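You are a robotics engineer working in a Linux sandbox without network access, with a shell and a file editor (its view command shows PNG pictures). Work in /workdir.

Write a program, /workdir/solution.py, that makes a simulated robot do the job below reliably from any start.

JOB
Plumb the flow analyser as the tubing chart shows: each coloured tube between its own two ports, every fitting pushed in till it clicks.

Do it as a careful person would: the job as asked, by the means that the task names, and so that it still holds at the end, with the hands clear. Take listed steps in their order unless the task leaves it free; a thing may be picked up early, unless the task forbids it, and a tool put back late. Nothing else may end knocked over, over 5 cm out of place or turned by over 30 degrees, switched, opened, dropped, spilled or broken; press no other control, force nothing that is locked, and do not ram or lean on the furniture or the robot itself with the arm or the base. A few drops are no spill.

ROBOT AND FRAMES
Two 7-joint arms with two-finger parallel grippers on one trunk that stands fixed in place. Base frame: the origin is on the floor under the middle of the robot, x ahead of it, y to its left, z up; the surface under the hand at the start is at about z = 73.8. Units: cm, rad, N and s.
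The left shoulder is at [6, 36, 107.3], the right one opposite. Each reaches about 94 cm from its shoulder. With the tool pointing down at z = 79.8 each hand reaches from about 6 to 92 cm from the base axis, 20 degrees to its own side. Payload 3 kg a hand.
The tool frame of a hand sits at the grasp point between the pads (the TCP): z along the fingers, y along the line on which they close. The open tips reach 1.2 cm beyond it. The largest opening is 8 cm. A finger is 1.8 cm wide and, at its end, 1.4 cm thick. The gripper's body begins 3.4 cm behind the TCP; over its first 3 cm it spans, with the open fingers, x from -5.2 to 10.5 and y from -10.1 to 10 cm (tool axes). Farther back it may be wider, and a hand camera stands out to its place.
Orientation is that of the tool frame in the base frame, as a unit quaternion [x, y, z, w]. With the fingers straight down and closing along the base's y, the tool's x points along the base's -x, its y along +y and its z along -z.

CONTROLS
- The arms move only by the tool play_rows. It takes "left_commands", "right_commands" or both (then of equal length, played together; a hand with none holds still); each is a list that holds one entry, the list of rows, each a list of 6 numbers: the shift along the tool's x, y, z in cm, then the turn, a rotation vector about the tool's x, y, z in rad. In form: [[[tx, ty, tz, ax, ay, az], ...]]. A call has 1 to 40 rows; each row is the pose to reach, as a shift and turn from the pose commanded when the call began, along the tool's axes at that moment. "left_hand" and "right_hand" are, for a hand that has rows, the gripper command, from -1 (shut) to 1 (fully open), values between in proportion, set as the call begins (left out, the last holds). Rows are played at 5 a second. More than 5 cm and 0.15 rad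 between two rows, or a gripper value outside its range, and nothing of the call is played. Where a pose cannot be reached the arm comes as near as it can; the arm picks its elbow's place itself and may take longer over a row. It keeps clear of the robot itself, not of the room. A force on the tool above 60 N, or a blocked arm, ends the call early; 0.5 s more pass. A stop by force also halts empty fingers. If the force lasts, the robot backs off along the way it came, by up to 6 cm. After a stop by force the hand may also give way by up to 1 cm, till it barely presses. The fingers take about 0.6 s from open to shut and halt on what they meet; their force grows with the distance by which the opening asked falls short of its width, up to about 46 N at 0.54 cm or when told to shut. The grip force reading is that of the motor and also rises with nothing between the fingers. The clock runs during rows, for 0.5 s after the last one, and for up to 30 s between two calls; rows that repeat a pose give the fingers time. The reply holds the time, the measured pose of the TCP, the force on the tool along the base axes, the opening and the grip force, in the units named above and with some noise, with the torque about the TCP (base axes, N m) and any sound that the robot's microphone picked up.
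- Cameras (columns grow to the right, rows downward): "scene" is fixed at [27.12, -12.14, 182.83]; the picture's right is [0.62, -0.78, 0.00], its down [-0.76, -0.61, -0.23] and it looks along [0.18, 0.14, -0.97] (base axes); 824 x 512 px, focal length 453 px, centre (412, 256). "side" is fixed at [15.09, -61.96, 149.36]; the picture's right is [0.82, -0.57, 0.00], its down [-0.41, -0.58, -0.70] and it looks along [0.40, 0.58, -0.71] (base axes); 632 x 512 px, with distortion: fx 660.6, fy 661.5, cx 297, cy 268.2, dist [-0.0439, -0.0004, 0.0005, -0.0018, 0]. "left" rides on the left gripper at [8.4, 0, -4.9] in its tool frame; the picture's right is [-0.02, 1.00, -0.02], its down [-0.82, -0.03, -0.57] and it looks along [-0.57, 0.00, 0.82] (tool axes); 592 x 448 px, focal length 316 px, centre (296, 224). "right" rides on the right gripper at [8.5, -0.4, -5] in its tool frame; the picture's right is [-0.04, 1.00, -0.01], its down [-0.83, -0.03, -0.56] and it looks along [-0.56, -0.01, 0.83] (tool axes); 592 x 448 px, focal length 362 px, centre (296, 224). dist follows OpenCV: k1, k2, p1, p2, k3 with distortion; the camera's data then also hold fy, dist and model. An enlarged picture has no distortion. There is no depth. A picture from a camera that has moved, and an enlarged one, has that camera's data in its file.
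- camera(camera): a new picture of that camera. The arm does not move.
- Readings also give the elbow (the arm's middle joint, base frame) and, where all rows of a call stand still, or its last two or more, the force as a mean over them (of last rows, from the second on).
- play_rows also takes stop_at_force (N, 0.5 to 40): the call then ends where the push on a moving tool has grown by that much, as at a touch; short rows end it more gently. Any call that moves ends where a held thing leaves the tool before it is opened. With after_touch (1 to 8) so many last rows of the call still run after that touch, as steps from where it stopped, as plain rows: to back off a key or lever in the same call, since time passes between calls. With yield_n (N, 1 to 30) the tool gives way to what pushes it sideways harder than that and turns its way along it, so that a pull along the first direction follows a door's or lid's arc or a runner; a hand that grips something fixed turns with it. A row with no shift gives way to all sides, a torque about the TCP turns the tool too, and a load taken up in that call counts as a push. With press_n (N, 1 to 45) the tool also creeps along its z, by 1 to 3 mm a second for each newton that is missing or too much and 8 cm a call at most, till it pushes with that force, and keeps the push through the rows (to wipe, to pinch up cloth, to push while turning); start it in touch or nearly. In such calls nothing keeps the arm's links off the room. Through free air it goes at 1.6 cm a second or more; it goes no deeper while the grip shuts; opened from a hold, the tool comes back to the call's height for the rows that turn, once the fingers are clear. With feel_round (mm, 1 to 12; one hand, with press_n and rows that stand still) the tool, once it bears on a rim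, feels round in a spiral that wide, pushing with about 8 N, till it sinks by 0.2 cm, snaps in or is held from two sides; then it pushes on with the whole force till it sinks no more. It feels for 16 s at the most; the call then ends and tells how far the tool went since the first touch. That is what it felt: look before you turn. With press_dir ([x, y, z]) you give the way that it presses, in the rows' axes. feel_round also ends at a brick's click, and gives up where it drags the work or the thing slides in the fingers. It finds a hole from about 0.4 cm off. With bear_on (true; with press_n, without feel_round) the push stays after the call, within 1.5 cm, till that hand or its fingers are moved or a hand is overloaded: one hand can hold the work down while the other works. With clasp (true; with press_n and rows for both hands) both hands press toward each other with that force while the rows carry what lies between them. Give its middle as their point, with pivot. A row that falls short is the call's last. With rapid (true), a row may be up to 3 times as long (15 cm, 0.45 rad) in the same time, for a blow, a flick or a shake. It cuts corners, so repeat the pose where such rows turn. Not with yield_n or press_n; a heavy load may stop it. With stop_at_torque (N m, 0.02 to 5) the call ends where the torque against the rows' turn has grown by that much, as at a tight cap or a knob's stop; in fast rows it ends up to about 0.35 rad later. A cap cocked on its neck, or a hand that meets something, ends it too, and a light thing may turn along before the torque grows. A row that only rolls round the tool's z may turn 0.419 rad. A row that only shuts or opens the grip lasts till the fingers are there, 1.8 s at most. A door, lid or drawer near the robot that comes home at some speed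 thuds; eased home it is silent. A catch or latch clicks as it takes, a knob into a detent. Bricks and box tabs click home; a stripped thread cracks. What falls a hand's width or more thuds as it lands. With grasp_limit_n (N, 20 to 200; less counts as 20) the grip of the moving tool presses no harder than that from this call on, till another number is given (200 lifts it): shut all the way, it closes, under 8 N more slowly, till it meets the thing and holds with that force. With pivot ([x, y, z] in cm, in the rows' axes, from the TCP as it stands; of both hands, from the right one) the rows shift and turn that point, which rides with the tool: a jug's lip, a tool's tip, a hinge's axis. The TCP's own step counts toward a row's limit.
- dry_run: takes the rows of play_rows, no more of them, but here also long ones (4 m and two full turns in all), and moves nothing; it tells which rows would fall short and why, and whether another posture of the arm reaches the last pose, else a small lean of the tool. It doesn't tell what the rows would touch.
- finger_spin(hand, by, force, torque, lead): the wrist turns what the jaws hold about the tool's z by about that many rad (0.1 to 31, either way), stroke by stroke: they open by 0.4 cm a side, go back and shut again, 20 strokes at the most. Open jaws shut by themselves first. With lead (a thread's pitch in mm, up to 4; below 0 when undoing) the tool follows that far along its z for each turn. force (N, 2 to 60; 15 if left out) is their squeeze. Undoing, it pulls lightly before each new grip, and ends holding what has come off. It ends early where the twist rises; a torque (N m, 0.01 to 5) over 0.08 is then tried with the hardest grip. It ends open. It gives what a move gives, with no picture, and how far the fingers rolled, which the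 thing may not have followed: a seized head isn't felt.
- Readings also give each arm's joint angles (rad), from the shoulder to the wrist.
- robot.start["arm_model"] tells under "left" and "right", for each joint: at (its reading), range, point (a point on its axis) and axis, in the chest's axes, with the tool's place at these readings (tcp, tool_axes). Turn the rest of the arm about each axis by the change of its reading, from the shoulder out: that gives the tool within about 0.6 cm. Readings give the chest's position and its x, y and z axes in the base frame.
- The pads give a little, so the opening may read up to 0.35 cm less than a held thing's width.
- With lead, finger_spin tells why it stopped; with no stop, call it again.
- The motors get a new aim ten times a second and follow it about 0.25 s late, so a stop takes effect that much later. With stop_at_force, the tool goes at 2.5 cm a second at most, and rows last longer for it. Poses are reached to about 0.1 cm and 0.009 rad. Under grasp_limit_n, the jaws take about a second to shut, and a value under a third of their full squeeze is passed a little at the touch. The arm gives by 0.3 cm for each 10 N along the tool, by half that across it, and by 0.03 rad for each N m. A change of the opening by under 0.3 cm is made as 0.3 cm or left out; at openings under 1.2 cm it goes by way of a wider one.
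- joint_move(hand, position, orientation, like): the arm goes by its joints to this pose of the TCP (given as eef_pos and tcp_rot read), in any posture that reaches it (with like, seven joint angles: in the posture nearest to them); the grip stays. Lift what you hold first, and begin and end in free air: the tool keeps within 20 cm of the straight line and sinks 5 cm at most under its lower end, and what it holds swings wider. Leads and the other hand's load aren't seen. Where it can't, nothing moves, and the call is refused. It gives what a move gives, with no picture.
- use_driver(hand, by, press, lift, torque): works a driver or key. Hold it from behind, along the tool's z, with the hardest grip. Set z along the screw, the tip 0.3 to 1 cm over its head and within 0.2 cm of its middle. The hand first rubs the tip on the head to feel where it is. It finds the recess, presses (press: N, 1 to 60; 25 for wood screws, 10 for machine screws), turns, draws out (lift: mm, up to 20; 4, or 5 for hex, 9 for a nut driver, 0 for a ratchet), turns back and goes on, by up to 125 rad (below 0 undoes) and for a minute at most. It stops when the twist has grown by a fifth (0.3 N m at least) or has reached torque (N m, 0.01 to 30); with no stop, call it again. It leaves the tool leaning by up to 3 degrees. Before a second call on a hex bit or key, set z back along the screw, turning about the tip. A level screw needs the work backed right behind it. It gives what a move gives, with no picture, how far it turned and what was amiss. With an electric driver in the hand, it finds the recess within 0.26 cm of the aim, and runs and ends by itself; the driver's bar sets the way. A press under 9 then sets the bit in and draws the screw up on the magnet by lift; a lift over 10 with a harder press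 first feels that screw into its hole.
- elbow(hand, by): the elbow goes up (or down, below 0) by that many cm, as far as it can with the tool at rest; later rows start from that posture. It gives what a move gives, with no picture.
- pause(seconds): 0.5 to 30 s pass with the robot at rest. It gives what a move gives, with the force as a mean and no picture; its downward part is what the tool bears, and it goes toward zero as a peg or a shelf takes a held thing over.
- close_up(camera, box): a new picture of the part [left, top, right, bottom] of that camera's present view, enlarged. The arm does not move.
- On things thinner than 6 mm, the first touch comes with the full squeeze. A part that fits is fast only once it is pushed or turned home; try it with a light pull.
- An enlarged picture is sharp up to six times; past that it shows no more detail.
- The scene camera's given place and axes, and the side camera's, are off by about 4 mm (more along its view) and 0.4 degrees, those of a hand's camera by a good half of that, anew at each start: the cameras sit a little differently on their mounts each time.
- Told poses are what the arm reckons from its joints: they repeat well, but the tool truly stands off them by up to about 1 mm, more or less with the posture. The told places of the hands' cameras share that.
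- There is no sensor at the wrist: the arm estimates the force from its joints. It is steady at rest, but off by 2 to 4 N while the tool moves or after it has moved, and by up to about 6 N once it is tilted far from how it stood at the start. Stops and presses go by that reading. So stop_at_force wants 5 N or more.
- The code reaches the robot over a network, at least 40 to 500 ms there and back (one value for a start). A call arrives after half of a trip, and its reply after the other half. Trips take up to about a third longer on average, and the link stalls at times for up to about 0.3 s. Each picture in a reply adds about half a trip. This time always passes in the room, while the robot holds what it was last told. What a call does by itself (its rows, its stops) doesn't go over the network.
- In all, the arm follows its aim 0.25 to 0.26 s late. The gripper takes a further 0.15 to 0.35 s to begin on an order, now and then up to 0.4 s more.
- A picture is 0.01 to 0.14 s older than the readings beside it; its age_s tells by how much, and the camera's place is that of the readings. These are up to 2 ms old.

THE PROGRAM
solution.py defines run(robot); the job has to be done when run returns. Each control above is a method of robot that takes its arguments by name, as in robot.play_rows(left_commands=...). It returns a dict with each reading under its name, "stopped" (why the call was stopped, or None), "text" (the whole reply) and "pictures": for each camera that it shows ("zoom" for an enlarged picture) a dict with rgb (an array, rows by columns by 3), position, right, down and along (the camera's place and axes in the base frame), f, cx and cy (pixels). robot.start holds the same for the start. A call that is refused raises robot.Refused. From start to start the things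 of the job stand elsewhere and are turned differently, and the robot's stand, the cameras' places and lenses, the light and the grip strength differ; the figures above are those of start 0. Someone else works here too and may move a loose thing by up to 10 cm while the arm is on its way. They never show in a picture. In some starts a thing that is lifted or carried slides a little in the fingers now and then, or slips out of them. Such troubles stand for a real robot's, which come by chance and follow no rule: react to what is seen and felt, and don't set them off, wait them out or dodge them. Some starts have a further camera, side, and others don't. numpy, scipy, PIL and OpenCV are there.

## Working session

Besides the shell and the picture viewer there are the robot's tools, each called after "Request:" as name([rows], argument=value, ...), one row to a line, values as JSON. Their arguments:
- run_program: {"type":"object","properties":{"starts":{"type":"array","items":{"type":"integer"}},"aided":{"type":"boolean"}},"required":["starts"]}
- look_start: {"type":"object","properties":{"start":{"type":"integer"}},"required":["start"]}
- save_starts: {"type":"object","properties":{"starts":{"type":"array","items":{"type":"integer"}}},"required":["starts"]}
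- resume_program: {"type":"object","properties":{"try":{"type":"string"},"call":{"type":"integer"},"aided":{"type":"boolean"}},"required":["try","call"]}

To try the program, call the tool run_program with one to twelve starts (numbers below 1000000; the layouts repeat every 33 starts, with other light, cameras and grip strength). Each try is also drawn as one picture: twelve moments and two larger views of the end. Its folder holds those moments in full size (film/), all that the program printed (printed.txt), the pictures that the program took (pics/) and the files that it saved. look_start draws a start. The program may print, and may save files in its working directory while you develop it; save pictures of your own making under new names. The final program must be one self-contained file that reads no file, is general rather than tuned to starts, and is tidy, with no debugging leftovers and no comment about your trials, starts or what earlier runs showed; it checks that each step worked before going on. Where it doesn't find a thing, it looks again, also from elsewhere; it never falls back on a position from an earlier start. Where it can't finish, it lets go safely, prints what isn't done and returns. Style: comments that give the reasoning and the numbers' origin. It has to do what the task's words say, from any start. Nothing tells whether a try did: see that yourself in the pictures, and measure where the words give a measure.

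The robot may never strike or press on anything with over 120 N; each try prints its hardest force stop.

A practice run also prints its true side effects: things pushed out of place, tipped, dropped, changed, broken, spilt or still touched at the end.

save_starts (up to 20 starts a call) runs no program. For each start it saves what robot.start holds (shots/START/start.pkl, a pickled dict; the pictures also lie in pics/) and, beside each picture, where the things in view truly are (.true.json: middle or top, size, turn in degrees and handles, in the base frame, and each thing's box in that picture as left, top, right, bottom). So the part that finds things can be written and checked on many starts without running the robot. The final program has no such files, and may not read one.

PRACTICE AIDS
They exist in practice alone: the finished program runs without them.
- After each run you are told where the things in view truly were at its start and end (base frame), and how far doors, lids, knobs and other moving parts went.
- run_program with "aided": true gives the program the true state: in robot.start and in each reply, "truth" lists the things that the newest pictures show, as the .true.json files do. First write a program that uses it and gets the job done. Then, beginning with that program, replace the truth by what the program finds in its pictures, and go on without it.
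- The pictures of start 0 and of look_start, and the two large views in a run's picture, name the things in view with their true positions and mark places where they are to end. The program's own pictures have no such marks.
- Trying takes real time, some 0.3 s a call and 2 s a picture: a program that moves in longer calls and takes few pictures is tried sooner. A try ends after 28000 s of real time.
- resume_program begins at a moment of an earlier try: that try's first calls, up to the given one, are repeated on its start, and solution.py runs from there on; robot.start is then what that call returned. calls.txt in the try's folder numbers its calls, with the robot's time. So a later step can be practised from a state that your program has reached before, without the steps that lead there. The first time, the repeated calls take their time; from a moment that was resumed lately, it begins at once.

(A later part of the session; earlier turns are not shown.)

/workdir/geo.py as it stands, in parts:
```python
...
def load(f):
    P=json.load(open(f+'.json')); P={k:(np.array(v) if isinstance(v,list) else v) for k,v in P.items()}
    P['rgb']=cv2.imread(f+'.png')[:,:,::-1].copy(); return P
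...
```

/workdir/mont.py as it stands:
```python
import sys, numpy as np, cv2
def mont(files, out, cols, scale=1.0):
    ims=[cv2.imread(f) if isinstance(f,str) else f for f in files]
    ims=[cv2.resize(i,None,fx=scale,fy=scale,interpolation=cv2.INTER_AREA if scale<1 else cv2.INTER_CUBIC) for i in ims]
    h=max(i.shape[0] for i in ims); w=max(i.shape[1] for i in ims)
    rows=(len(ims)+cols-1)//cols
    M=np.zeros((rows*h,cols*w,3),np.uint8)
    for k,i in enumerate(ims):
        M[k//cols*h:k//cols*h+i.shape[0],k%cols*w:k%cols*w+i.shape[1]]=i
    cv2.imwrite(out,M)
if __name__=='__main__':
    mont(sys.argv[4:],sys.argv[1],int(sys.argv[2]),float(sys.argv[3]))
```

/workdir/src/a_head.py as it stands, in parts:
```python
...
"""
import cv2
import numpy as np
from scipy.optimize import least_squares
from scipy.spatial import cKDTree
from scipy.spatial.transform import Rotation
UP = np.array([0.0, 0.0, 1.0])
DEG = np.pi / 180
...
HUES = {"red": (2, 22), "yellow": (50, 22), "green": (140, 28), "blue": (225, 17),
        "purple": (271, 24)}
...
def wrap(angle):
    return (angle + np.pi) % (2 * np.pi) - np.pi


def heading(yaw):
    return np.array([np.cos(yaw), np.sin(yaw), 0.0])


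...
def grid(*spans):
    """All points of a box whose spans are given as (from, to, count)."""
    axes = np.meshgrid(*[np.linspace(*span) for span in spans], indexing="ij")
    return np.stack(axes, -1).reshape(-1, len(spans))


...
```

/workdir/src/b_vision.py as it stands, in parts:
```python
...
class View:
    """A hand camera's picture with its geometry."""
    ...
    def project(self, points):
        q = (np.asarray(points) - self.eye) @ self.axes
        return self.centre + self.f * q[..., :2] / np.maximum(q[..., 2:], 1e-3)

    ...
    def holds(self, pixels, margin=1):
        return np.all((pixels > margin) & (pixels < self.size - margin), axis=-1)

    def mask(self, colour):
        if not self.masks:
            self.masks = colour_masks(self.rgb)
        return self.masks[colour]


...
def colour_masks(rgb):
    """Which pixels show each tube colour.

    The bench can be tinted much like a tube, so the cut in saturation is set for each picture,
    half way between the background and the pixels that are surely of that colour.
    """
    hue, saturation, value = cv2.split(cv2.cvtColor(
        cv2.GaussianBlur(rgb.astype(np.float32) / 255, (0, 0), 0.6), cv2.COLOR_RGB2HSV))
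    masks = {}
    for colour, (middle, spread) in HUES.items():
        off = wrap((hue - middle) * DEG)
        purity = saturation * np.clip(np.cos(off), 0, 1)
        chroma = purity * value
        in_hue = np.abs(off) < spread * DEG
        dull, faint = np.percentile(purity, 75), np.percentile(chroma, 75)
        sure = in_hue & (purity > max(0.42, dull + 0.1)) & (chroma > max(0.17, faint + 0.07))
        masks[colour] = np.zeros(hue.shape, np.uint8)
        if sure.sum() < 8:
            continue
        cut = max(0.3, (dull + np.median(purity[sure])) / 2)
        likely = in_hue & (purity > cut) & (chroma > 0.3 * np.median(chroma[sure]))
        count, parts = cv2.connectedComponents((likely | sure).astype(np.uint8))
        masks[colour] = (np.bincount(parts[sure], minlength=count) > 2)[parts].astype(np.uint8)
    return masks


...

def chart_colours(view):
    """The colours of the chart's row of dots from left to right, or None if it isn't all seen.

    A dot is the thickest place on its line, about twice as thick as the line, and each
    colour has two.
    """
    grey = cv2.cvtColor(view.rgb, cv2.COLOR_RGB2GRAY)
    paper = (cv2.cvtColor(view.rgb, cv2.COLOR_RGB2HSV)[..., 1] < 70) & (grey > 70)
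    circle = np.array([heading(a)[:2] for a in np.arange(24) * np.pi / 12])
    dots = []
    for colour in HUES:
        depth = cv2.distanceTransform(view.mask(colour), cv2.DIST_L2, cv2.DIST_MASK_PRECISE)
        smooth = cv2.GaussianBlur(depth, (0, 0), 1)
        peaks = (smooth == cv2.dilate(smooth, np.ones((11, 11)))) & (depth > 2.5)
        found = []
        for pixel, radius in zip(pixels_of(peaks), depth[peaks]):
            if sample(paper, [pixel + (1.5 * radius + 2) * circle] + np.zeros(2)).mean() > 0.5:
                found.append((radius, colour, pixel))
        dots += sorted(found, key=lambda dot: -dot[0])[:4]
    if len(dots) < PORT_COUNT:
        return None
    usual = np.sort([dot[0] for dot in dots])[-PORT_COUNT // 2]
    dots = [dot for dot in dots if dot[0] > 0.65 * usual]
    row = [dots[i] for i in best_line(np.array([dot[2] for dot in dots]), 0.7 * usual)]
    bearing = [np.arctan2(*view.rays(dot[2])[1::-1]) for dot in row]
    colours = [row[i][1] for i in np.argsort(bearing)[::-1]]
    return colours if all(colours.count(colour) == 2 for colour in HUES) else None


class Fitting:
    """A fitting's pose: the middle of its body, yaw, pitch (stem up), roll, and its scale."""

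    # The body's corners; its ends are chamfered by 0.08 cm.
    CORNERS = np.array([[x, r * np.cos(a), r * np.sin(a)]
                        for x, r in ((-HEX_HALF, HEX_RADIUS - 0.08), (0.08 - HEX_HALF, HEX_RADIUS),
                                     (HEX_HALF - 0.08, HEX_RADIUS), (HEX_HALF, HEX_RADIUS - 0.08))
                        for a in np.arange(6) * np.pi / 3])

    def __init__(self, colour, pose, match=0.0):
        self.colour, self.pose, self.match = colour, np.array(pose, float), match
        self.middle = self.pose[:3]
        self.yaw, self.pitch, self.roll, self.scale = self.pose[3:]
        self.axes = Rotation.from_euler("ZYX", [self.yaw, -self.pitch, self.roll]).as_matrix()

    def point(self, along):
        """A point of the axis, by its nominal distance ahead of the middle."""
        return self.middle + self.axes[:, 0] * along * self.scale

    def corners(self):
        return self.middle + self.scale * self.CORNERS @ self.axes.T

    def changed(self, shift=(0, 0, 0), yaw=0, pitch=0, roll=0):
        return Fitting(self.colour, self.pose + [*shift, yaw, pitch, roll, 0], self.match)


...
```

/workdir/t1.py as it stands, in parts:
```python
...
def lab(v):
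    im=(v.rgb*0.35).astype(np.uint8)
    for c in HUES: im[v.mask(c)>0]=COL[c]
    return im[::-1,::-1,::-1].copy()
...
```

```bash
cd /workdir && cat lib0.py && cat t1.py && cat solution.py && cat m.sh && ls runs && nproc && free -g
```

```text
import numpy as np, cv2, pickle, time
from scipy.spatial.transform import Rotation as Rot

def pose(r, h):
    return np.array(r[h+'_eef_pos'],float), Rot.from_quat(r[h+'_tcp_rot']).as_matrix()
def tool(yaw, tilt, flip=False):
    R = Rot.from_euler('z', yaw, degrees=True).as_matrix() @ Rot.from_euler('y', -tilt, degrees=True).as_matrix() @ np.diag([-1.,1,-1])
    if flip: R = R @ np.diag([-1.,-1,1])
    return R
class B:
    def __init__(s, robot):
        s.r=robot; s.last=robot.start; s.n=0; s.log=[]
        s.cmd={h:pose(robot.start,h) for h in ('left','right')}
    def go(s,h,p,R=None,grip=None,step=3.,astep=.12,hold=0,**kw):
        p=np.array(p,float)
        while True:
            p0,R0=s.cmd[h]
            if R is None: R=R0
            d=R0.T@(p-p0); a=Rot.from_matrix(R0.T@R).as_rotvec()
            n=max(1,int(np.ceil(max(np.linalg.norm(d)/step,np.linalg.norm(a)/astep))))
            m=min(n,40-hold)
            rows=[list(np.r_[d,a]*(i+1)/n) for i in range(m)]
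            rows+= [rows[-1]]*hold
            k={h+'_commands':[rows]}
            if grip is not None: k[h+'_hand']=grip/4-1
            r=s.last=s.r.play_rows(**k,**kw)
            if r['stopped']:
                print('STOP',r['stopped']); s.cmd[h]=pose(r,h); return r
            e=np.array(rows[-1]); s.cmd[h]=(p0+R0@e[:3],R0@Rot.from_rotvec(e[3:]).as_matrix())
            if m==n:
                pm,Rm=pose(r,h)
                print(h,'t',r['t'],'at',pm,'err',np.round(pm-p,2),np.round(Rot.from_matrix(Rm@R.T).as_rotvec(),3),'F',r[h+'_force'],'op',r[h+'_opening'],r[h+'_grip_force'])
                return r
    def pic(s,c,box=None,name=None):
        r=s.r.camera(camera=c) if box is None else s.r.close_up(camera=c,box=box)
        P=list(r['pictures'].values())[0]
        s.log.append(dict(name=name,cam=c,P=P,r={k:v for k,v in r.items() if k!='pictures'},last={k:v for k,v in s.last.items() if k!='pictures'}))
        return r
    def save(s): pickle.dump(s.log,open('log.pkl','wb'))
def truth(r,col):
    t=r['truth']
    t=t['things'] if isinstance(t,dict) else t
    return [x for x in t if x['name'].startswith(col) and 'fitting' in x['name']]
def show(r,col):
    print([(x['centre'],x['yaw'],x['tilt']) for x in truth(r,col)])
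def extra(r):
    print('   ',[l for l in r['text'].split('\n') if not l.startswith(('left','right','chest','t:'))])
import pickle,glob,time
exec(open('src/a_head.py').read()+open('src/b_vision.py').read())
from mont import mont
np.set_printoptions(precision=2,suppress=True)
COL={'red':(255,0,0),'yellow':(255,255,0),'green':(0,255,0),'blue':(0,80,255),'purple':(255,0,255)}
def lab(v):
    im=(v.rgb*0.35).astype(np.uint8)
    for c in HUES: im[v.mask(c)>0]=COL[c]
    return im[::-1,::-1,::-1].copy()
if __name__=='__main__':
  ims=[]
  for d in sorted(glob.glob('runs/010*')):
    L=pickle.load(open(d+'/log.pkl','rb'))
    V=[View(l['P'],np.zeros(6)) for l in L]
    print(d,[len(port_pixels(v,78.4,heading(np.pi/2))) for v in V[:2]],chart_colours(V[2]))
    for v,l in zip(V[3:],L[3:]):
        t0=time.time(); o=[]
        T=[t for t in l['r']['truth'] if 'fitting' in t['name'] and v.holds(v.project(t['centre']),8)]
        for c in HUES:
            for f in lying_fittings(v,c,T[0]['centre'][2]-.7,1,lambda p:p[0]<80):
                t=min(T,key=lambda t:np.linalg.norm(t['centre']-f.middle))
                o.append(f"{c[0]} {np.linalg.norm(t['centre']-f.point(.1)):.1f}/{f.yaw/DEG-t['yaw']-90:.0f} m{f.match:.2f} s{f.scale:.2f}")
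        print('  ',len(T),len(o),'|'.join(o),round(time.time()-t0,1))
        ims.append(lab(v))
  mont(ims[:8],'my/a.png',4,0.7)
import numpy as np, cv2, pickle, time
from scipy.spatial.transform import Rotation as Rot

def pose(r, h):
    return np.array(r[h+'_eef_pos'],float), Rot.from_quat(r[h+'_tcp_rot']).as_matrix()
def tool(yaw, tilt, flip=False):
    R = Rot.from_euler('z', yaw, degrees=True).as_matrix() @ Rot.from_euler('y', -tilt, degrees=True).as_matrix() @ np.diag([-1.,1,-1])
    if flip: R = R @ np.diag([-1.,-1,1])
    return R
class B:
    def __init__(s, robot):
        s.r=robot; s.last=robot.start; s.n=0; s.log=[]
        s.cmd={h:pose(robot.start,h) for h in ('left','right')}
    def go(s,h,p,R=None,grip=None,step=3.,astep=.12,hold=0,**kw):
        p=np.array(p,float)
        while True:
            p0,R0=s.cmd[h]
            if R is None: R=R0
            d=R0.T@(p-p0); a=Rot.from_matrix(R0.T@R).as_rotvec()
            n=max(1,int(np.ceil(max(np.linalg.norm(d)/step,np.linalg.norm(a)/astep))))
            m=min(n,40-hold)
            rows=[list(np.r_[d,a]*(i+1)/n) for i in range(m)]
            rows+= [rows[-1]]*hold
            k={h+'_commands':[rows]}
            if grip is not None: k[h+'_hand']=grip/4-1
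            r=s.last=s.r.play_rows(**k,**kw)
            if r['stopped']:
                print('STOP',r['stopped']); s.cmd[h]=pose(r,h); return r
            e=np.array(rows[-1]); s.cmd[h]=(p0+R0@e[:3],R0@Rot.from_rotvec(e[3:]).as_matrix())
            if m==n:
                pm,Rm=pose(r,h)
                print(h,'t',r['t'],'at',pm,'err',np.round(pm-p,2),np.round(Rot.from_matrix(Rm@R.T).as_rotvec(),3),'F',r[h+'_force'],'op',r[h+'_opening'],r[h+'_grip_force'])
                return r
    def pic(s,c,box=None,name=None):
        r=s.r.camera(camera=c) if box is None else s.r.close_up(camera=c,box=box)
        P=list(r['pictures'].values())[0]
        s.log.append(dict(name=name,cam=c,P=P,r={k:v for k,v in r.items() if k!='pictures'},last={k:v for k,v in s.last.items() if k!='pictures'}))
        return r
    def save(s): pickle.dump(s.log,open('log.pkl','wb'))
def truth(r,col):
    t=r['truth']
    t=t['things'] if isinstance(t,dict) else t
    return [x for x in t if x['name'].startswith(col) and 'fitting' in x['name']]
def show(r,col):
    print([(x['centre'],x['yaw'],x['tilt']) for x in truth(r,col)])
def extra(r):
    print('   ',[l for l in r['text'].split('\n') if not l.startswith(('left','right','chest','t:'))])
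def aim(b,h,eye,tgt,yaw=0):
    p,R=pose(b.r.start,h); P=b.r.start['pictures'][h]
    off=R.T@(P['position']-p); al=R.T@P['along']
    d=np.array(tgt,float)-eye; f=np.array([np.cos(np.radians(yaw)),np.sin(np.radians(yaw)),0])
    tilt=np.degrees(np.arctan2(d@f,-d[2])-np.arctan2(-al[0],al[2]))
    R=tool(yaw,tilt); b.go(h,np.array(eye)-R@off,R)
def run(robot):
    b=B(robot)
    for h,s in(('left',1),('right',-1)):
        aim(b,h,[38,24*s,102],[75,14*s,78],-12*s); 
    for h in('left','right'): b.pic(h,name='far')
    aim(b,'left',[48,12,112],[94,0,96],-14); b.pic('left',name='chart')
    for h,s in(('left',1),('right',-1)):
        aim(b,h,[45,23*s,116],[56,23*s,74],0); 
    for h in('left','right'): b.pic(h,name='over')
    b.save()
#!/bin/bash
# m.sh run cols scale [from] [count]
cd /workdir/runs/$1*/pics; python3 /workdir/mont.py /workdir/my/a.png $2 $3 $(ls *.png | grep -v ^000 | tail -n +${4:-1} | head -${5:-12})
002_start0
003_start0
004_start0
005_start0
006_start0
007_start0
008_start0
009_start0
010_start12
010_start15
010_start16
010_start3
010_start4
010_start9
2
               total        used        free      shared  buff/cache   available
Mem:               3           0           3           0           0           3
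Swap:              0           0           0
```

View /workdir/start0/pics/000_side.png

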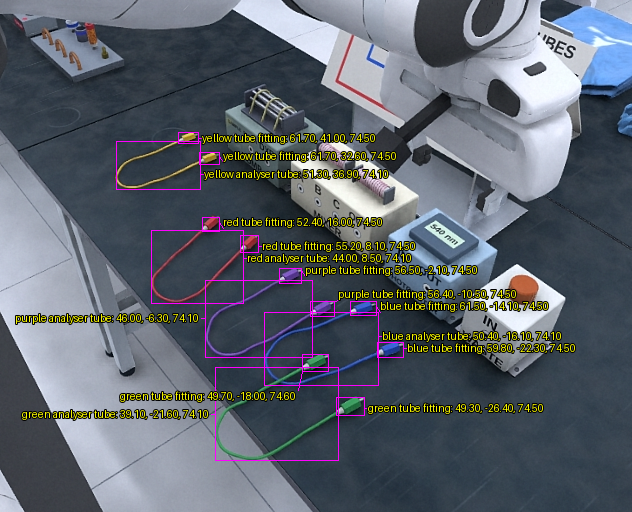

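```bash
cd /workdir && cat mont.py && ls runs/010_start3/pics && python3 mont.py my/a.png 3 1.0 $(for s in 3 12 16; do ls runs/010_start$s/pics/*.png | grep -v /000 | sed -n 3p; done) $(for s in 3 12 16; do ls runs/010_start$s/pics/*.png | grep -v /000 | sed -n 4p; done)
```

```text
import sys, numpy as np, cv2
def mont(files, out, cols, scale=1.0):
    ims=[cv2.imread(f) if isinstance(f,str) else f for f in files]
    ims=[cv2.resize(i,None,fx=scale,fy=scale,interpolation=cv2.INTER_AREA if scale<1 else cv2.INTER_CUBIC) for i in ims]
    h=max(i.shape[0] for i in ims); w=max(i.shape[1] for i in ims)
    rows=(len(ims)+cols-1)//cols
    M=np.zeros((rows*h,cols*w,3),np.uint8)
    for k,i in enumerate(ims):
        M[k//cols*h:k//cols*h+i.shape[0],k%cols*w:k%cols*w+i.shape[1]]=i
    cv2.imwrite(out,M)
if __name__=='__main__':
    mont(sys.argv[4:],sys.argv[1],int(sys.argv[2]),float(sys.argv[3]))
000_left.json
000_left.png
000_right.json
000_right.png
000_scene.json
000_scene.png
000_side.json
000_side.png
003_left.json
003_left.png
004_right.json
004_right.png
007_left.json
007_left.png
010_left.json
010_left.png
011_right.json
011_right.png
```

View /workdir/my/a.png

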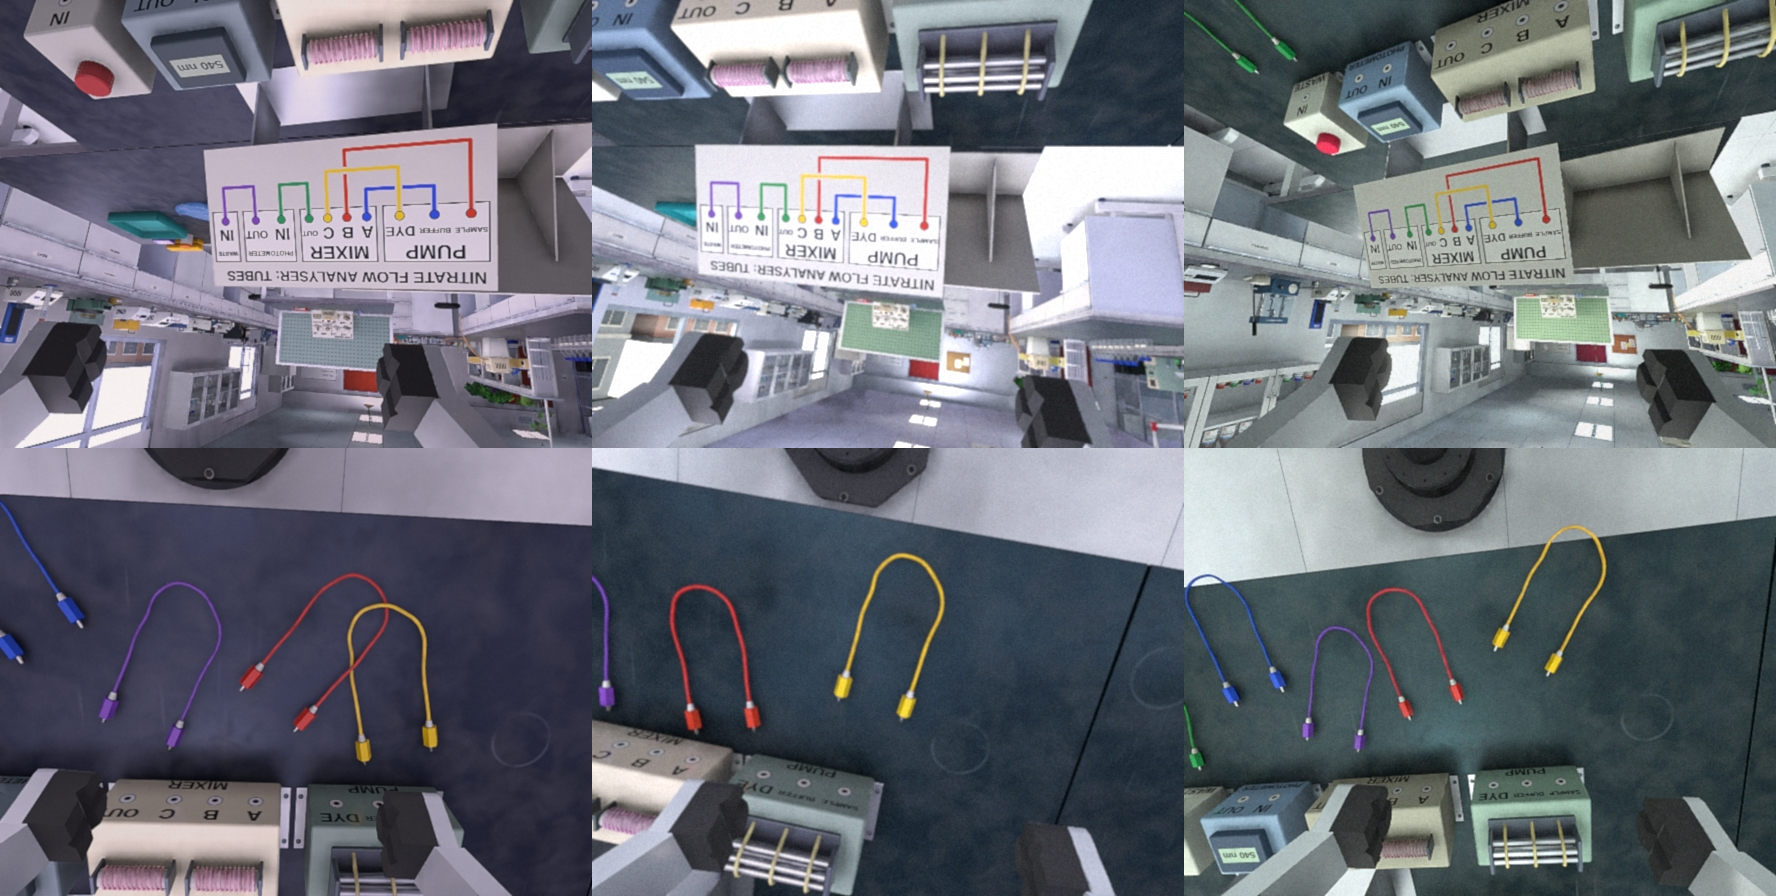

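```bash
cd /workdir && for r in 004 005 006; do python3 - <<E
import pickle
L=pickle.load(open('runs/${r}_start0/log.pkl','rb'))
print('$r',[(l['name'],l['cam'],l['P']['rgb'].shape[:2],round(l['P']['f'])) for l in L])
E
done; ./m.sh 005 3 0.8 1 9
```

```text
004 [(None, 'right', (448, 592), 362), (None, 'right', (448, 592), 362), (None, 'right', (448, 592), 362), (None, 'right', (448, 592), 1338), (None, 'right', (448, 592), 362), (None, 'right', (448, 592), 362), (None, 'side', (511, 632), 2567), (None, 'right', (448, 592), 362), (None, 'side', (511, 632), 2567), (None, 'right', (448, 592), 362), (None, 'right', (448, 592), 362), (None, 'side', (512, 632), 661)]
005 [(None, 'right', (448, 592), 1095), (None, 'right', (448, 592), 1095), (None, 'right', (448, 592), 362)]
006 [(None, 'right', (448, 592), 1095), (None, 'right', (448, 592), 1095), (None, 'right', (448, 592), 1095), (None, 'right', (448, 592), 362)]
```

View /workdir/my/a.png

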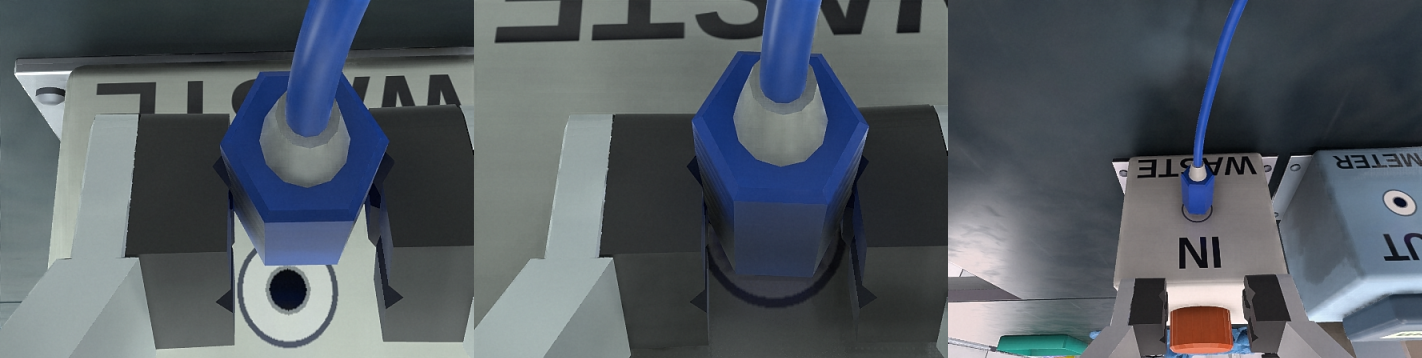

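```bash
cd /workdir && grep -l feel_round runs/*/calls.txt; grep -l press_n runs/*/calls.txt; ls runs/007_start0; for r in 007 008 009; do echo == $r; cut -c1-170 runs/${r}_start0/printed.txt | head -34; done
```

```text
calls.txt
film
film.png
log.pkl
pics
printed.txt
solution.py
== 007
t: 42.6
left_eef_pos: [45.05, 45.0, 104.99]
left_tcp_rot: [-0.001, 1.0, -0.001, -0.001]
left_force: [-0.2, -1.1, -0.8]
left_moment: [0.14, 0.03, 0.14]
left_opening: 8.0
left_grip_force: 0.1
left_joint angles: [-0.044, -0.431, -0.176, 2.566, -0.086, 1.005, -0.157]
left_elbow: [0.1, 37.19, 139.41]
right_eef_pos: [65.31, -30.46, 85.13]
right_tcp_rot: [-0.029, 0.985, 0.007, 0.172]
right_force: [0.9, -0.6, 1.3]
right_moment: [0.17, 0.09, 0.13]
right_opening: 2.6
right_grip_force: 0.0
right_joint angles: [-0.215, 0.44, 0.239, 2.25, -0.56, 0.138, 0.469]
right_elbow: [26.61, -38.51, 132.48]
right joints allow a turn about the tool's z of: [2.793, -4.538]
chest position: [0.01, 0.01, 107.3]
chest axes: [[1.0, 0.0, -0.0002], [0.0, 1.0, 0.0], [0.0002, 0.0, 1.0]]
right t 43.8 at [ 65.99 -30.03  92.04] err [-0.01 -0.03  0.04] [0. 0. 0.] F [-1.4, 1.2, -0.4] op 2.6 0.1
right t 47.2 at [ 69.51 -33.06  91.99] err [ 0.01 -0.06 -0.01] [ 0.002 -0.003  0.002] F [-1.1, 0.7, -1.8] op 8.0 0.1
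[{'name': 'red analyser tube', 'centre': [44.0, 8.5, 74.1], 'corners': [[53.4, 7.4, 74.5], [50.5, 15.3, 74.5], [37.9, 9.2, 74.0], [39.5, 3.7, 74.0]], 'top_z': 74.5}, {'na
== 008
right t 22.3 at [ 65.5  -30.58  79.19] err [-0.02 -0.05 -0.01] [-0.003 -0.003 -0.002] F [-2.0, 3.0, -0.5] op 1.0 0.0
    []
right t 23.4 at [ 65.54 -30.52  79.2 ] err [-0.12 -0.03 -0.05] [-0.003 -0.001 -0.004] F [-5.7, 2.5, -1.3] op 1.0 0.0
    []
right t 24.6 at [ 65.55 -30.49  79.22] err [-0.26 -0.   -0.07] [-0.005  0.001 -0.004] F [-8.0, 2.1, -1.1] op 1.0 0.1
    []
right t 25.8 at [ 65.59 -30.55  79.15] err [-0.38 -0.04 -0.16] [-0.005  0.007 -0.004] F [-12.7, 2.5, -1.4] op 1.0 0.0
    []
right t 26.9 at [ 65.61 -30.56  79.13] err [-0.5  -0.08 -0.26] [-0.005  0.009 -0.004] F [-14.8, 2.4, -1.4] op 1.0 0.1
    []
right t 28.1 at [ 65.7  -30.52  79.22] err [-0.56 -0.07 -0.27] [-0.005  0.011 -0.004] F [-17.6, 1.6, -1.5] op 1.0 0.0
    []
right t 29.2 at [ 65.85 -30.5   79.32] err [-0.56 -0.06 -0.19] [-0.005  0.011 -0.004] F [-17.7, 1.4, -1.3] op 1.0 0.1
    []
right t 30.4 at [ 66.01 -30.47  79.3 ] err [-0.55 -0.02 -0.16] [-0.005  0.011 -0.004] F [-17.4, 1.5, -0.7] op 1.0 0.0
    ['heard: snap']
right t 31.6 at [ 66.12 -30.52  79.21] err [-0.59 -0.06 -0.21] [-0.005  0.011 -0.004] F [-17.5, 1.6, -1.1] op 1.0 0.0
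    []
right t 32.8 at [ 66.12 -30.52  79.21] err [-0.74 -0.08 -0.24] [-0.005  0.011 -0.004] F [-21.5, 0.6, 0.6] op 1.0 0.2
    []
right t 33.9 at [ 66.13 -30.51  79.23] err [-0.88 -0.09 -0.25] [-0.007  0.015 -0.005] F [-26.9, -0.5, 0.7] op 1.02 0.2
    []
right t 35.1 at [ 66.14 -30.51  79.24] err [-1.02 -0.11 -0.26] [-0.01   0.019 -0.003] F [-30.8, -0.2, 1.7] op 1.02 0.4
    []
right t 36.3 at [ 66.15 -30.51  79.24] err [-1.16 -0.13 -0.26] [-0.01   0.021 -0.003] F [-33.2, -1.0, 2.4] op 1.02 0.6
    []
right t 37.4 at [ 66.15 -30.48  79.25] err [-1.31 -0.12 -0.26] [-0.01   0.021 -0.003] F [-37.4, -0.8, 3.3] op 1.02 0.5
    []
right t 38.6 at [ 66.14 -30.47  79.26] err [-1.47 -0.1  -0.25] [-0.01   0.023 -0.003] F [-41.4, -0.8, 4.2] op 1.0 0.3
    []
right t 39.8 at [ 66.14 -30.47  79.26] err [-1.62 -0.09 -0.24] [-0.012  0.025 -0.003] F [-45.7, -1.1, 5.3] op 1.02 0.3
    []
right t 40.9 at [ 66.15 -30.47  79.24] err [-1.76 -0.07 -0.26] [-0.01   0.029 -0.001] F [-51.6, 0.1, 6.6] op 1.0 0.3
    []
== 009
right t 3.8 at [ 49.97 -45.05  91.97] err [-0.03 -0.05 -0.03] [ 0.    -0.005 -0.002] F [-0.1, 0.4, 0.7] op 8.0 0.1
left t 7.7 at [54.89  8.02 79.18] err [-0.07  0.01 -0.02] [ 0.001 -0.004 -0.002] F [1.3, -2.0, 1.1] op 2.95 0.1
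left t 9.0 at [54.86  8.05 75.28] err [-0.1   0.04  0.03] [-0.002 -0.002 -0.002] F [0.5, -0.9, 0.7] op 2.95 0.1
left t 11.5 at [54.94  7.98 75.27] err [-0.02 -0.03  0.02] [-0.002 -0.002 -0.002] F [-0.5, 0.8, 0.3] op 1.5 45.6
    []
left t 14.9 at [54.97  8.02 85.  ] err [-0.03  0.02  0.  ] [-0.    -0.003  0.002] F [3.7, 0.6, -2.0] op 1.5 45.7
    []
[([52.2, 16.7, 74.5], -71.0, 90), ([55.4, 8.0, 84.3], -90.0, 90)]
left t 18.4 at [54.99  7.92 94.98] err [-0.01 -0.08 -0.02] [-0.    -0.003  0.002] F [-0.3, 1.6, 0.8] op 1.5 46.1
    []
[([52.8, 17.1, 74.8], -35.0, 74), ([55.4, 7.9, 94.3], -90.0, 90)]
left t 21.8 at [ 54.97   8.03 105.  ] err [-0.03  0.03  0.  ] [-0.    -0.003  0.002] F [0.9, -1.3, -0.4] op 1.5 45.6
    []
[([52.7, 16.7, 75.4], 45.0, 45), ([55.3, 8.0, 104.3], -90.0, 90)]
left t 25.3 at [ 55.     8.01 114.99] err [ 0.    0.01 -0.01] [-0.    -0.003  0.002] F [1.5, -1.0, -1.2] op 1.5 46.2
    []
[([48.9, 10.1, 80.0], 79.0, 7), ([55.3, 7.9, 114.2], -90.0, 90)]
left t 28.8 at [ 54.95   7.94 105.01] err [-0.05 -0.06  0.01] [-0.    -0.003  0.002] F [0.9, 0.5, 0.5] op 1.5 46.0
    []
[([47.7, 9.2, 75.6], 68.0, 36), ([55.3, 7.9, 104.3], -90.0, 90)]
left t 32.2 at [54.97  7.95 95.  ] err [-0.03 -0.05  0.  ] [-0.    -0.001  0.002] F [1.2, -0.1, 0.9] op 1.32 46.1
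    []
[([49.6, 11.8, 75.0], -52.0, 65), ([55.3, 7.9, 94.2], -90.0, 91)]
left t 35.7 at [54.93  7.99 85.04] err [-0.07 -0.01  0.04] [-0.    -0.003  0.002] F [1.7, 1.0, 0.8] op 1.32 46.6
    []
[([52.7, 14.6, 74.6], -86.0, 90), ([55.3, 7.9, 84.2], -90.0, 91)]
left t 39.0 at [62.    7.94 80.02] err [ 0.   -0.06  0.02] [-0.    -0.003  0.002] F [0.7, 0.6, 2.1] op 1.32 46.3
    []
[([55.6, 17.3, 74.5], -68.0, 90), ([62.4, 7.9, 79.2], -90.0, 91)]
[([55.6, 17.3, 74.5], -68.0, 90), ([62.4, 7.9, 79.2], -90.0, 91)]
```

```bash
cd /workdir && python3 - <<'E'
import re
s=open('src/b_vision.py').read()
a=s.index('def chart_colours'); b=s.index('class Fitting')
s=s[:a]+'''def chart_colours(view, foot, across):
    """The colours of the chart's ports from left to right, or None if they aren't all seen.

    A coloured line runs down from each port's dot. So a level sweep just under the dots crosses
    ten thin stripes on white paper, two of each colour; all sweeps that do so get a vote.
    """
    names = list(HUES)
    label = np.max([view.mask(colour) * (k + 1) for k, colour in enumerate(names)], axis=0)
    _, saturation, value = cv2.split(cv2.cvtColor(view.rgb, cv2.COLOR_RGB2HSV))
    paper = (saturation < 80) & (value > 70)
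    sweep = np.arange(45, -45, -0.1)[:, None]
    votes = Counter()
    for height, slope in grid((8, 36, 57), (-0.1, 0.1, 5)):
        pixels = view.project(foot + sweep * across + (height + slope * sweep) * UP)
        column, row = pixels[view.holds(pixels)].astype(int).T
        line, white = label[row, column], np.pad(paper[row, column], 8)
        ends = np.flatnonzero(np.diff(line))
        stripes = [names[line[b] - 1] for a, b in zip(ends, ends[1:])
                   if line[b] and 2 < b - a < 25 and white[a + 1] and white[b + 15]]
        if all(stripes.count(colour) == 2 for colour in names):
            votes[tuple(stripes)] += 1
    for colours, count in votes.most_common(1):
        if count >= max(5, 0.8 * sum(votes.values())):
            return colours
    return None


'''+s[b:]
open('src/b_vision.py','w').write(s)
s=open('src/a_head.py').read()
s=s.replace('import cv2\n','from collections import Counter\n\nimport cv2\n')
open('src/a_head.py','w').write(s)
E
cat > t2.py <<'E'
exec(open('t1.py').read().split("if __name__")[0])
for d in sorted(glob.glob('runs/010*')):
    L=pickle.load(open(d+'/log.pkl','rb'))
    V=[View(l['P'],np.zeros(6)) for l in L]
    t0=time.time()
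    print(d,chart_colours(V[2],np.array([92,0,73.8]),heading(np.pi/2)),round(time.time()-t0,2))
E
python3 t2.py; cat runs/005_start0/pics/00[1-9]*.json | head -30 | tr -d '\n '; ls runs/005_start0/pics; df -h /workdir | tail -1; python3 -c "
import pickle
s=pickle.load(open('/workdir/shots/3/start.pkl','rb')); print(s.keys())
print([ (pickle.load(open(f'/workdir/shots/{k}/start.pkl','rb'))['left_eef_pos'],pickle.load(open(f'/workdir/shots/{k}/start.pkl','rb'))['right_eef_pos']) for k in range(1,6)])"
```

```text
runs/010_start12 None 0.1
runs/010_start15 ('red', 'blue', 'yellow', 'blue', 'red', 'yellow', 'green', 'green', 'purple', 'purple') 0.09
runs/010_start16 None 0.1
runs/010_start3 ('red', 'blue', 'yellow', 'blue', 'red', 'yellow', 'green', 'green', 'purple', 'purple') 0.09
runs/010_start4 ('red', 'blue', 'yellow', 'blue', 'red', 'yellow', 'green', 'green', 'purple', 'purple') 0.08
runs/010_start9 ('red', 'blue', 'yellow', 'blue', 'red', 'yellow', 'green', 'green', 'purple', 'purple') 0.1
000_left.json
000_left.png
000_right.json
000_right.png
000_scene.json
000_scene.png
000_side.json
000_side.png
016_zoom.json
016_zoom.png
036_zoom.json
036_zoom.png
041_right.json
041_right.png
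/dev/vda        252G  1.7G   80G   3% /
dict_keys(['stopped', 'text', 't', 'left_eef_pos', 'left_tcp_rot', 'left_force', 'left_moment', 'left_opening', 'left_grip_force', 'left_joint angles', 'left_elbow', 'right_eef_pos', 'right_tcp_rot', 'right_force', 'right_moment', 'right_opening', 'right_grip_force', 'right_joint angles', 'right_elbow', 'chest position', 'chest axes', 'pictures', 'arm_model'])
[([59.54, 17.08, 110.08], [56.97, -26.73, 108.37]), ([58.1, 21.78, 108.19], [62.16, -20.72, 111.55]), ([46.81, 31.43, 104.11], [65.54, -16.49, 112.49]), ([62.49, 26.99, 103.89], [49.21, -16.3, 111.14]), ([55.94, 19.07, 111.65], [60.08, -30.6, 110.94])]cat: 'runs/005_start0/pics/00[1-9]*.json': No such file or directory
```

```bash
cd /workdir && cat > t2.py <<'E'
exec(open('t1.py').read().split("if __name__")[0])
ims=[]
for d in ('runs/010_start12','runs/010_start16'):
    L=pickle.load(open(d+'/log.pkl','rb'))
    v=View(L[2]['P'],np.zeros(6))
    ims+= [lab(v)[150:320,180:500], v.rgb[::-1,::-1,::-1][150:320,180:500].copy()]
mont(ims,'my/a.png',2,2)
E
python3 t2.py; cat runs/005_start0/pics/016_zoom.json | tr -d '\n '
```

```text
{"position":[52.64,-31.54,80.85],"right":[-0.0196,0.9997,0.0155],"down":[0.5916,-0.0009,0.8063],"along":[0.8059,0.025,-0.5914],"f":1095.0,"cx":296.0,"cy":-230.1,"age_s":0.046}
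```

View /workdir/my/a.png

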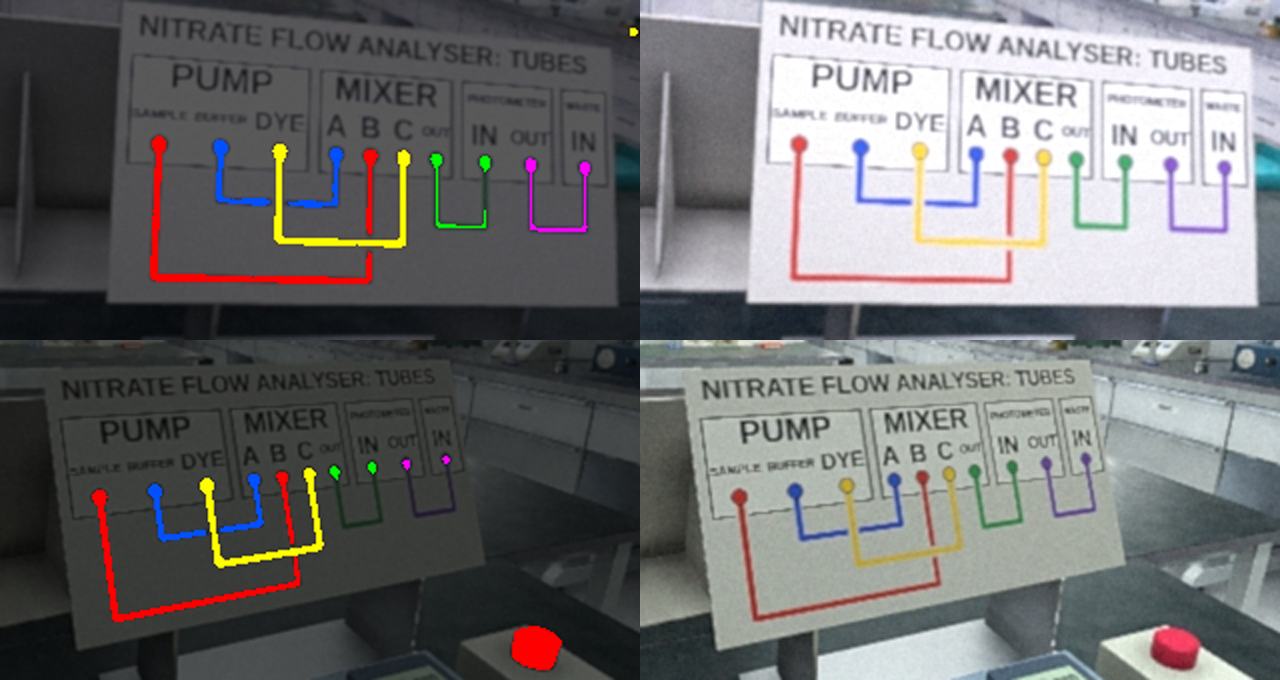

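```bash
cd /workdir && python3 - <<'E'
s=open('src/b_vision.py').read()
a=s.index('def chart_colours'); b=s.index('class Fitting')
s=s[:a]+'''def chart_colours(view, foot, across):
    """The colours of the chart's ports from left to right, or None if they aren't all seen.

    A coloured line runs down from each port's dot. So a level sweep just under the dots crosses
    ten thin stripes on white paper, two of each colour; all sweeps that do so get a vote.
    """
    # Dividing by the paper beside a line takes out the camera's colour cast.
    rgb = cv2.GaussianBlur(view.rgb.astype(np.float32) / 255, (0, 0), 0.8)
    paper = cv2.morphologyEx(rgb, cv2.MORPH_CLOSE, np.ones((15, 15)))
    hue, ink, _ = cv2.split(cv2.cvtColor(rgb / (paper + 0.01), cv2.COLOR_RGB2HSV))
    ink *= paper.min(2) > np.maximum(0.25, 0.7 * paper.max(2))
    sweep = np.arange(45, -45, -0.1)[:, None]
    votes = Counter()
    for height, slope in grid((8, 36, 57), (-0.1, 0.1, 5)):
        pixels = view.project(foot + sweep * across + (height + slope * sweep) * UP)
        column, row = pixels[view.holds(pixels)].astype(int).T
        stripes = find_peaks(ink[row, column], prominence=0.18, width=(2, 25))[0]
        colours = [min(HUES, key=lambda colour: abs(wrap((HUES[colour][0] - seen) * DEG)))
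                   for seen in hue[row, column][stripes]]
        if all(colours.count(colour) == 2 for colour in HUES):
            votes[tuple(colours)] += 1
    for colours, count in votes.most_common(1):
        if count >= max(5, 0.8 * sum(votes.values())):
            return colours
    return None


'''+s[b:]
open('src/b_vision.py','w').write(s)
s=open('src/a_head.py').read()
s=s.replace('from scipy.spatial import','from scipy.signal import find_peaks\nfrom scipy.spatial import',1)
open('src/a_head.py','w').write(s)
E
cat > t2.py <<'E'
exec(open('t1.py').read().split("if __name__")[0].replace("open('src/b_vision.py').read()","open('src/b_vision.py').read().replace('    for colours, count in','    print(list(votes.values()))\\n    for colours, count in')"))
for d in sorted(glob.glob('runs/010*')):
    L=pickle.load(open(d+'/log.pkl','rb'))
    V=[View(l['P'],np.zeros(6)) for l in L]
    t0=time.time()
    print(d,chart_colours(V[2],np.array([92,0,73.8]),heading(np.pi/2)),round(time.time()-t0,2))
E
python3 t2.py
```

```text
[22]
runs/010_start12 ('red', 'blue', 'yellow', 'blue', 'red', 'yellow', 'green', 'green', 'purple', 'purple') 0.11
[8, 1]
runs/010_start15 ('red', 'blue', 'yellow', 'blue', 'red', 'yellow', 'green', 'green', 'purple', 'purple') 0.09
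[22]
runs/010_start16 ('red', 'blue', 'yellow', 'blue', 'red', 'yellow', 'green', 'green', 'purple', 'purple') 0.08
[19]
runs/010_start3 ('red', 'blue', 'yellow', 'blue', 'red', 'yellow', 'green', 'green', 'purple', 'purple') 0.08
[14, 1]
runs/010_start4 ('red', 'blue', 'yellow', 'blue', 'red', 'yellow', 'green', 'green', 'purple', 'purple') 0.08
[21]
runs/010_start9 ('red', 'blue', 'yellow', 'blue', 'red', 'yellow', 'green', 'green', 'purple', 'purple') 0.08
```

```bash
cd /workdir && python3 - <<'E'
s=open('src/b_vision.py').read()
s=s.replace('''        masks[colour] = (np.bincount(parts[sure], minlength=count) > 2)[parts].astype(np.uint8)
''','''        mask = (np.bincount(parts[sure], minlength=count) > 2)[parts].astype(np.uint8)
        # Blur spreads a colour over a dark bench; the true rim is where it has half faded.
        near = np.ones((5, 5))
        strong = 2 * chroma > cv2.dilate(chroma, near) + cv2.erode(chroma, near)
        masks[colour] = mask & (cv2.erode(mask, near) | strong)
''').replace("0.8 * sum(votes","0.7 * sum(votes")
open('src/b_vision.py','w').write(s)
E
sed -i 's/,chart_colours(V\[2\])//' t1.py; python3 t1.py
```

```text
runs/010_start12 [7, 10]
   5 5 r 0.3/8 m0.98 s0.98|r 0.3/12 m0.97 s1.00|y 0.2/-1 m0.93 s0.96|y 0.2/-4 m0.93 s0.96|p 0.2/6 m0.95 s0.96 1.6
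   8 7 r 0.5/10 m0.92 s0.95|r 0.3/10 m0.90 s0.96|g 0.5/-8 m1.00 s0.97|g 0.4/5 m0.97 s0.99|b 0.3/-7 m0.97 s0.97|b 0.2/-9 m0.93 s0.99|p 0.2/-3 m0.98 s0.96 2.5
runs/010_start15 [9, 10]
   6 5 r 0.2/-3 m1.00 s0.98|r 0.4/4 m1.00 s0.97|y 0.4/6 m0.88 s0.95|y 0.4/5 m0.92 s0.94|p 0.5/-2 m0.63 s0.91 1.6
   8 5 r 0.6/13 m0.78 s0.88|r 0.6/1 m0.80 s0.98|g 0.5/-5 m0.83 s0.93|b 0.3/-13 m0.75 s0.94|p 0.4/-9 m0.70 s0.93 1.9
runs/010_start16 [7, 7]
   9 9 r 0.2/-0 m1.00 s0.91|r 0.3/1 m1.00 s0.92|y 0.1/2 m1.00 s0.95|y 0.2/-5 m1.00 s0.98|g 0.3/3 m0.95 s0.90|b 0.3/4 m1.00 s0.99|b 0.2/2 m1.00 s0.98|p 0.2/-9 m0.90 s0.88|p 0.4/0 m0.83 s0.93 2.8
   7 6 g 0.1/-4 m0.85 s0.90|g 0.1/-1 m0.83 s0.96|b 0.2/6 m0.87 s0.94|b 0.1/3 m0.90 s0.95|p 0.1/-8 m0.90 s0.88|p 0.2/3 m0.97 s0.93 2.2
runs/010_start3 [9, 7]
   8 8 r 0.2/-1 m1.00 s0.98|r 0.3/0 m1.00 s0.96|y 0.3/13 m0.90 s0.93|y 0.3/-5 m0.83 s0.99|b 0.4/2 m0.97 s1.00|b 0.5/-183 m1.00 s1.00|p 0.3/1 m0.85 s0.95|p 0.2/2 m0.85 s0.98 2.5
   6 6 g 0.1/-1 m0.98 s0.93|g 0.0/-4 m0.95 s0.95|b 0.2/15 m0.83 s0.93|b 0.1/-13 m0.85 s0.92|p 0.4/-1 m1.00 s0.99|p 0.4/-0 m1.00 s1.00 1.9
runs/010_start4 [10, 9]
   8 8 r 0.6/3 m0.93 s0.93|r 0.6/-1 m1.00 s0.93|y 0.4/-5 m1.00 s1.00|y 0.4/-4 m1.00 s1.00|b 0.4/1 m1.00 s0.99|b 0.5/-4 m1.00 s0.98|p 0.5/-1 m0.95 s0.95|p 0.5/-2 m0.95 s0.95 2.6
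   8 8 r 0.6/-1 m0.97 s0.91|r 0.6/-3 m0.93 s0.94|g 0.4/-7 m0.88 s0.94|g 0.4/0 m1.00 s0.96|b 0.4/-3 m0.97 s0.95|b 0.4/1 m0.90 s0.97|p 0.3/0 m1.00 s1.02|p 0.4/1 m1.00 s1.02 2.6
runs/010_start9 [7, 10]
   5 5 r 0.2/-2 m0.92 s0.94|r 0.1/-8 m0.87 s0.92|y 0.1/1 m0.85 s0.96|y 0.1/-0 m0.85 s0.96|p 0.4/3 m0.98 s0.93 1.7
   8 8 r 0.0/2 m1.00 s1.00|y 0.2/2 m1.00 s0.96|g 0.3/-5 m0.87 s0.90|g 0.3/-5 m0.90 s0.92|b 0.3/-2 m1.00 s0.94|b 0.3/-0 m0.95 s0.97|p 0.2/-4 m1.00 s0.96|p 0.1/0 m1.00 s0.95 2.6
```

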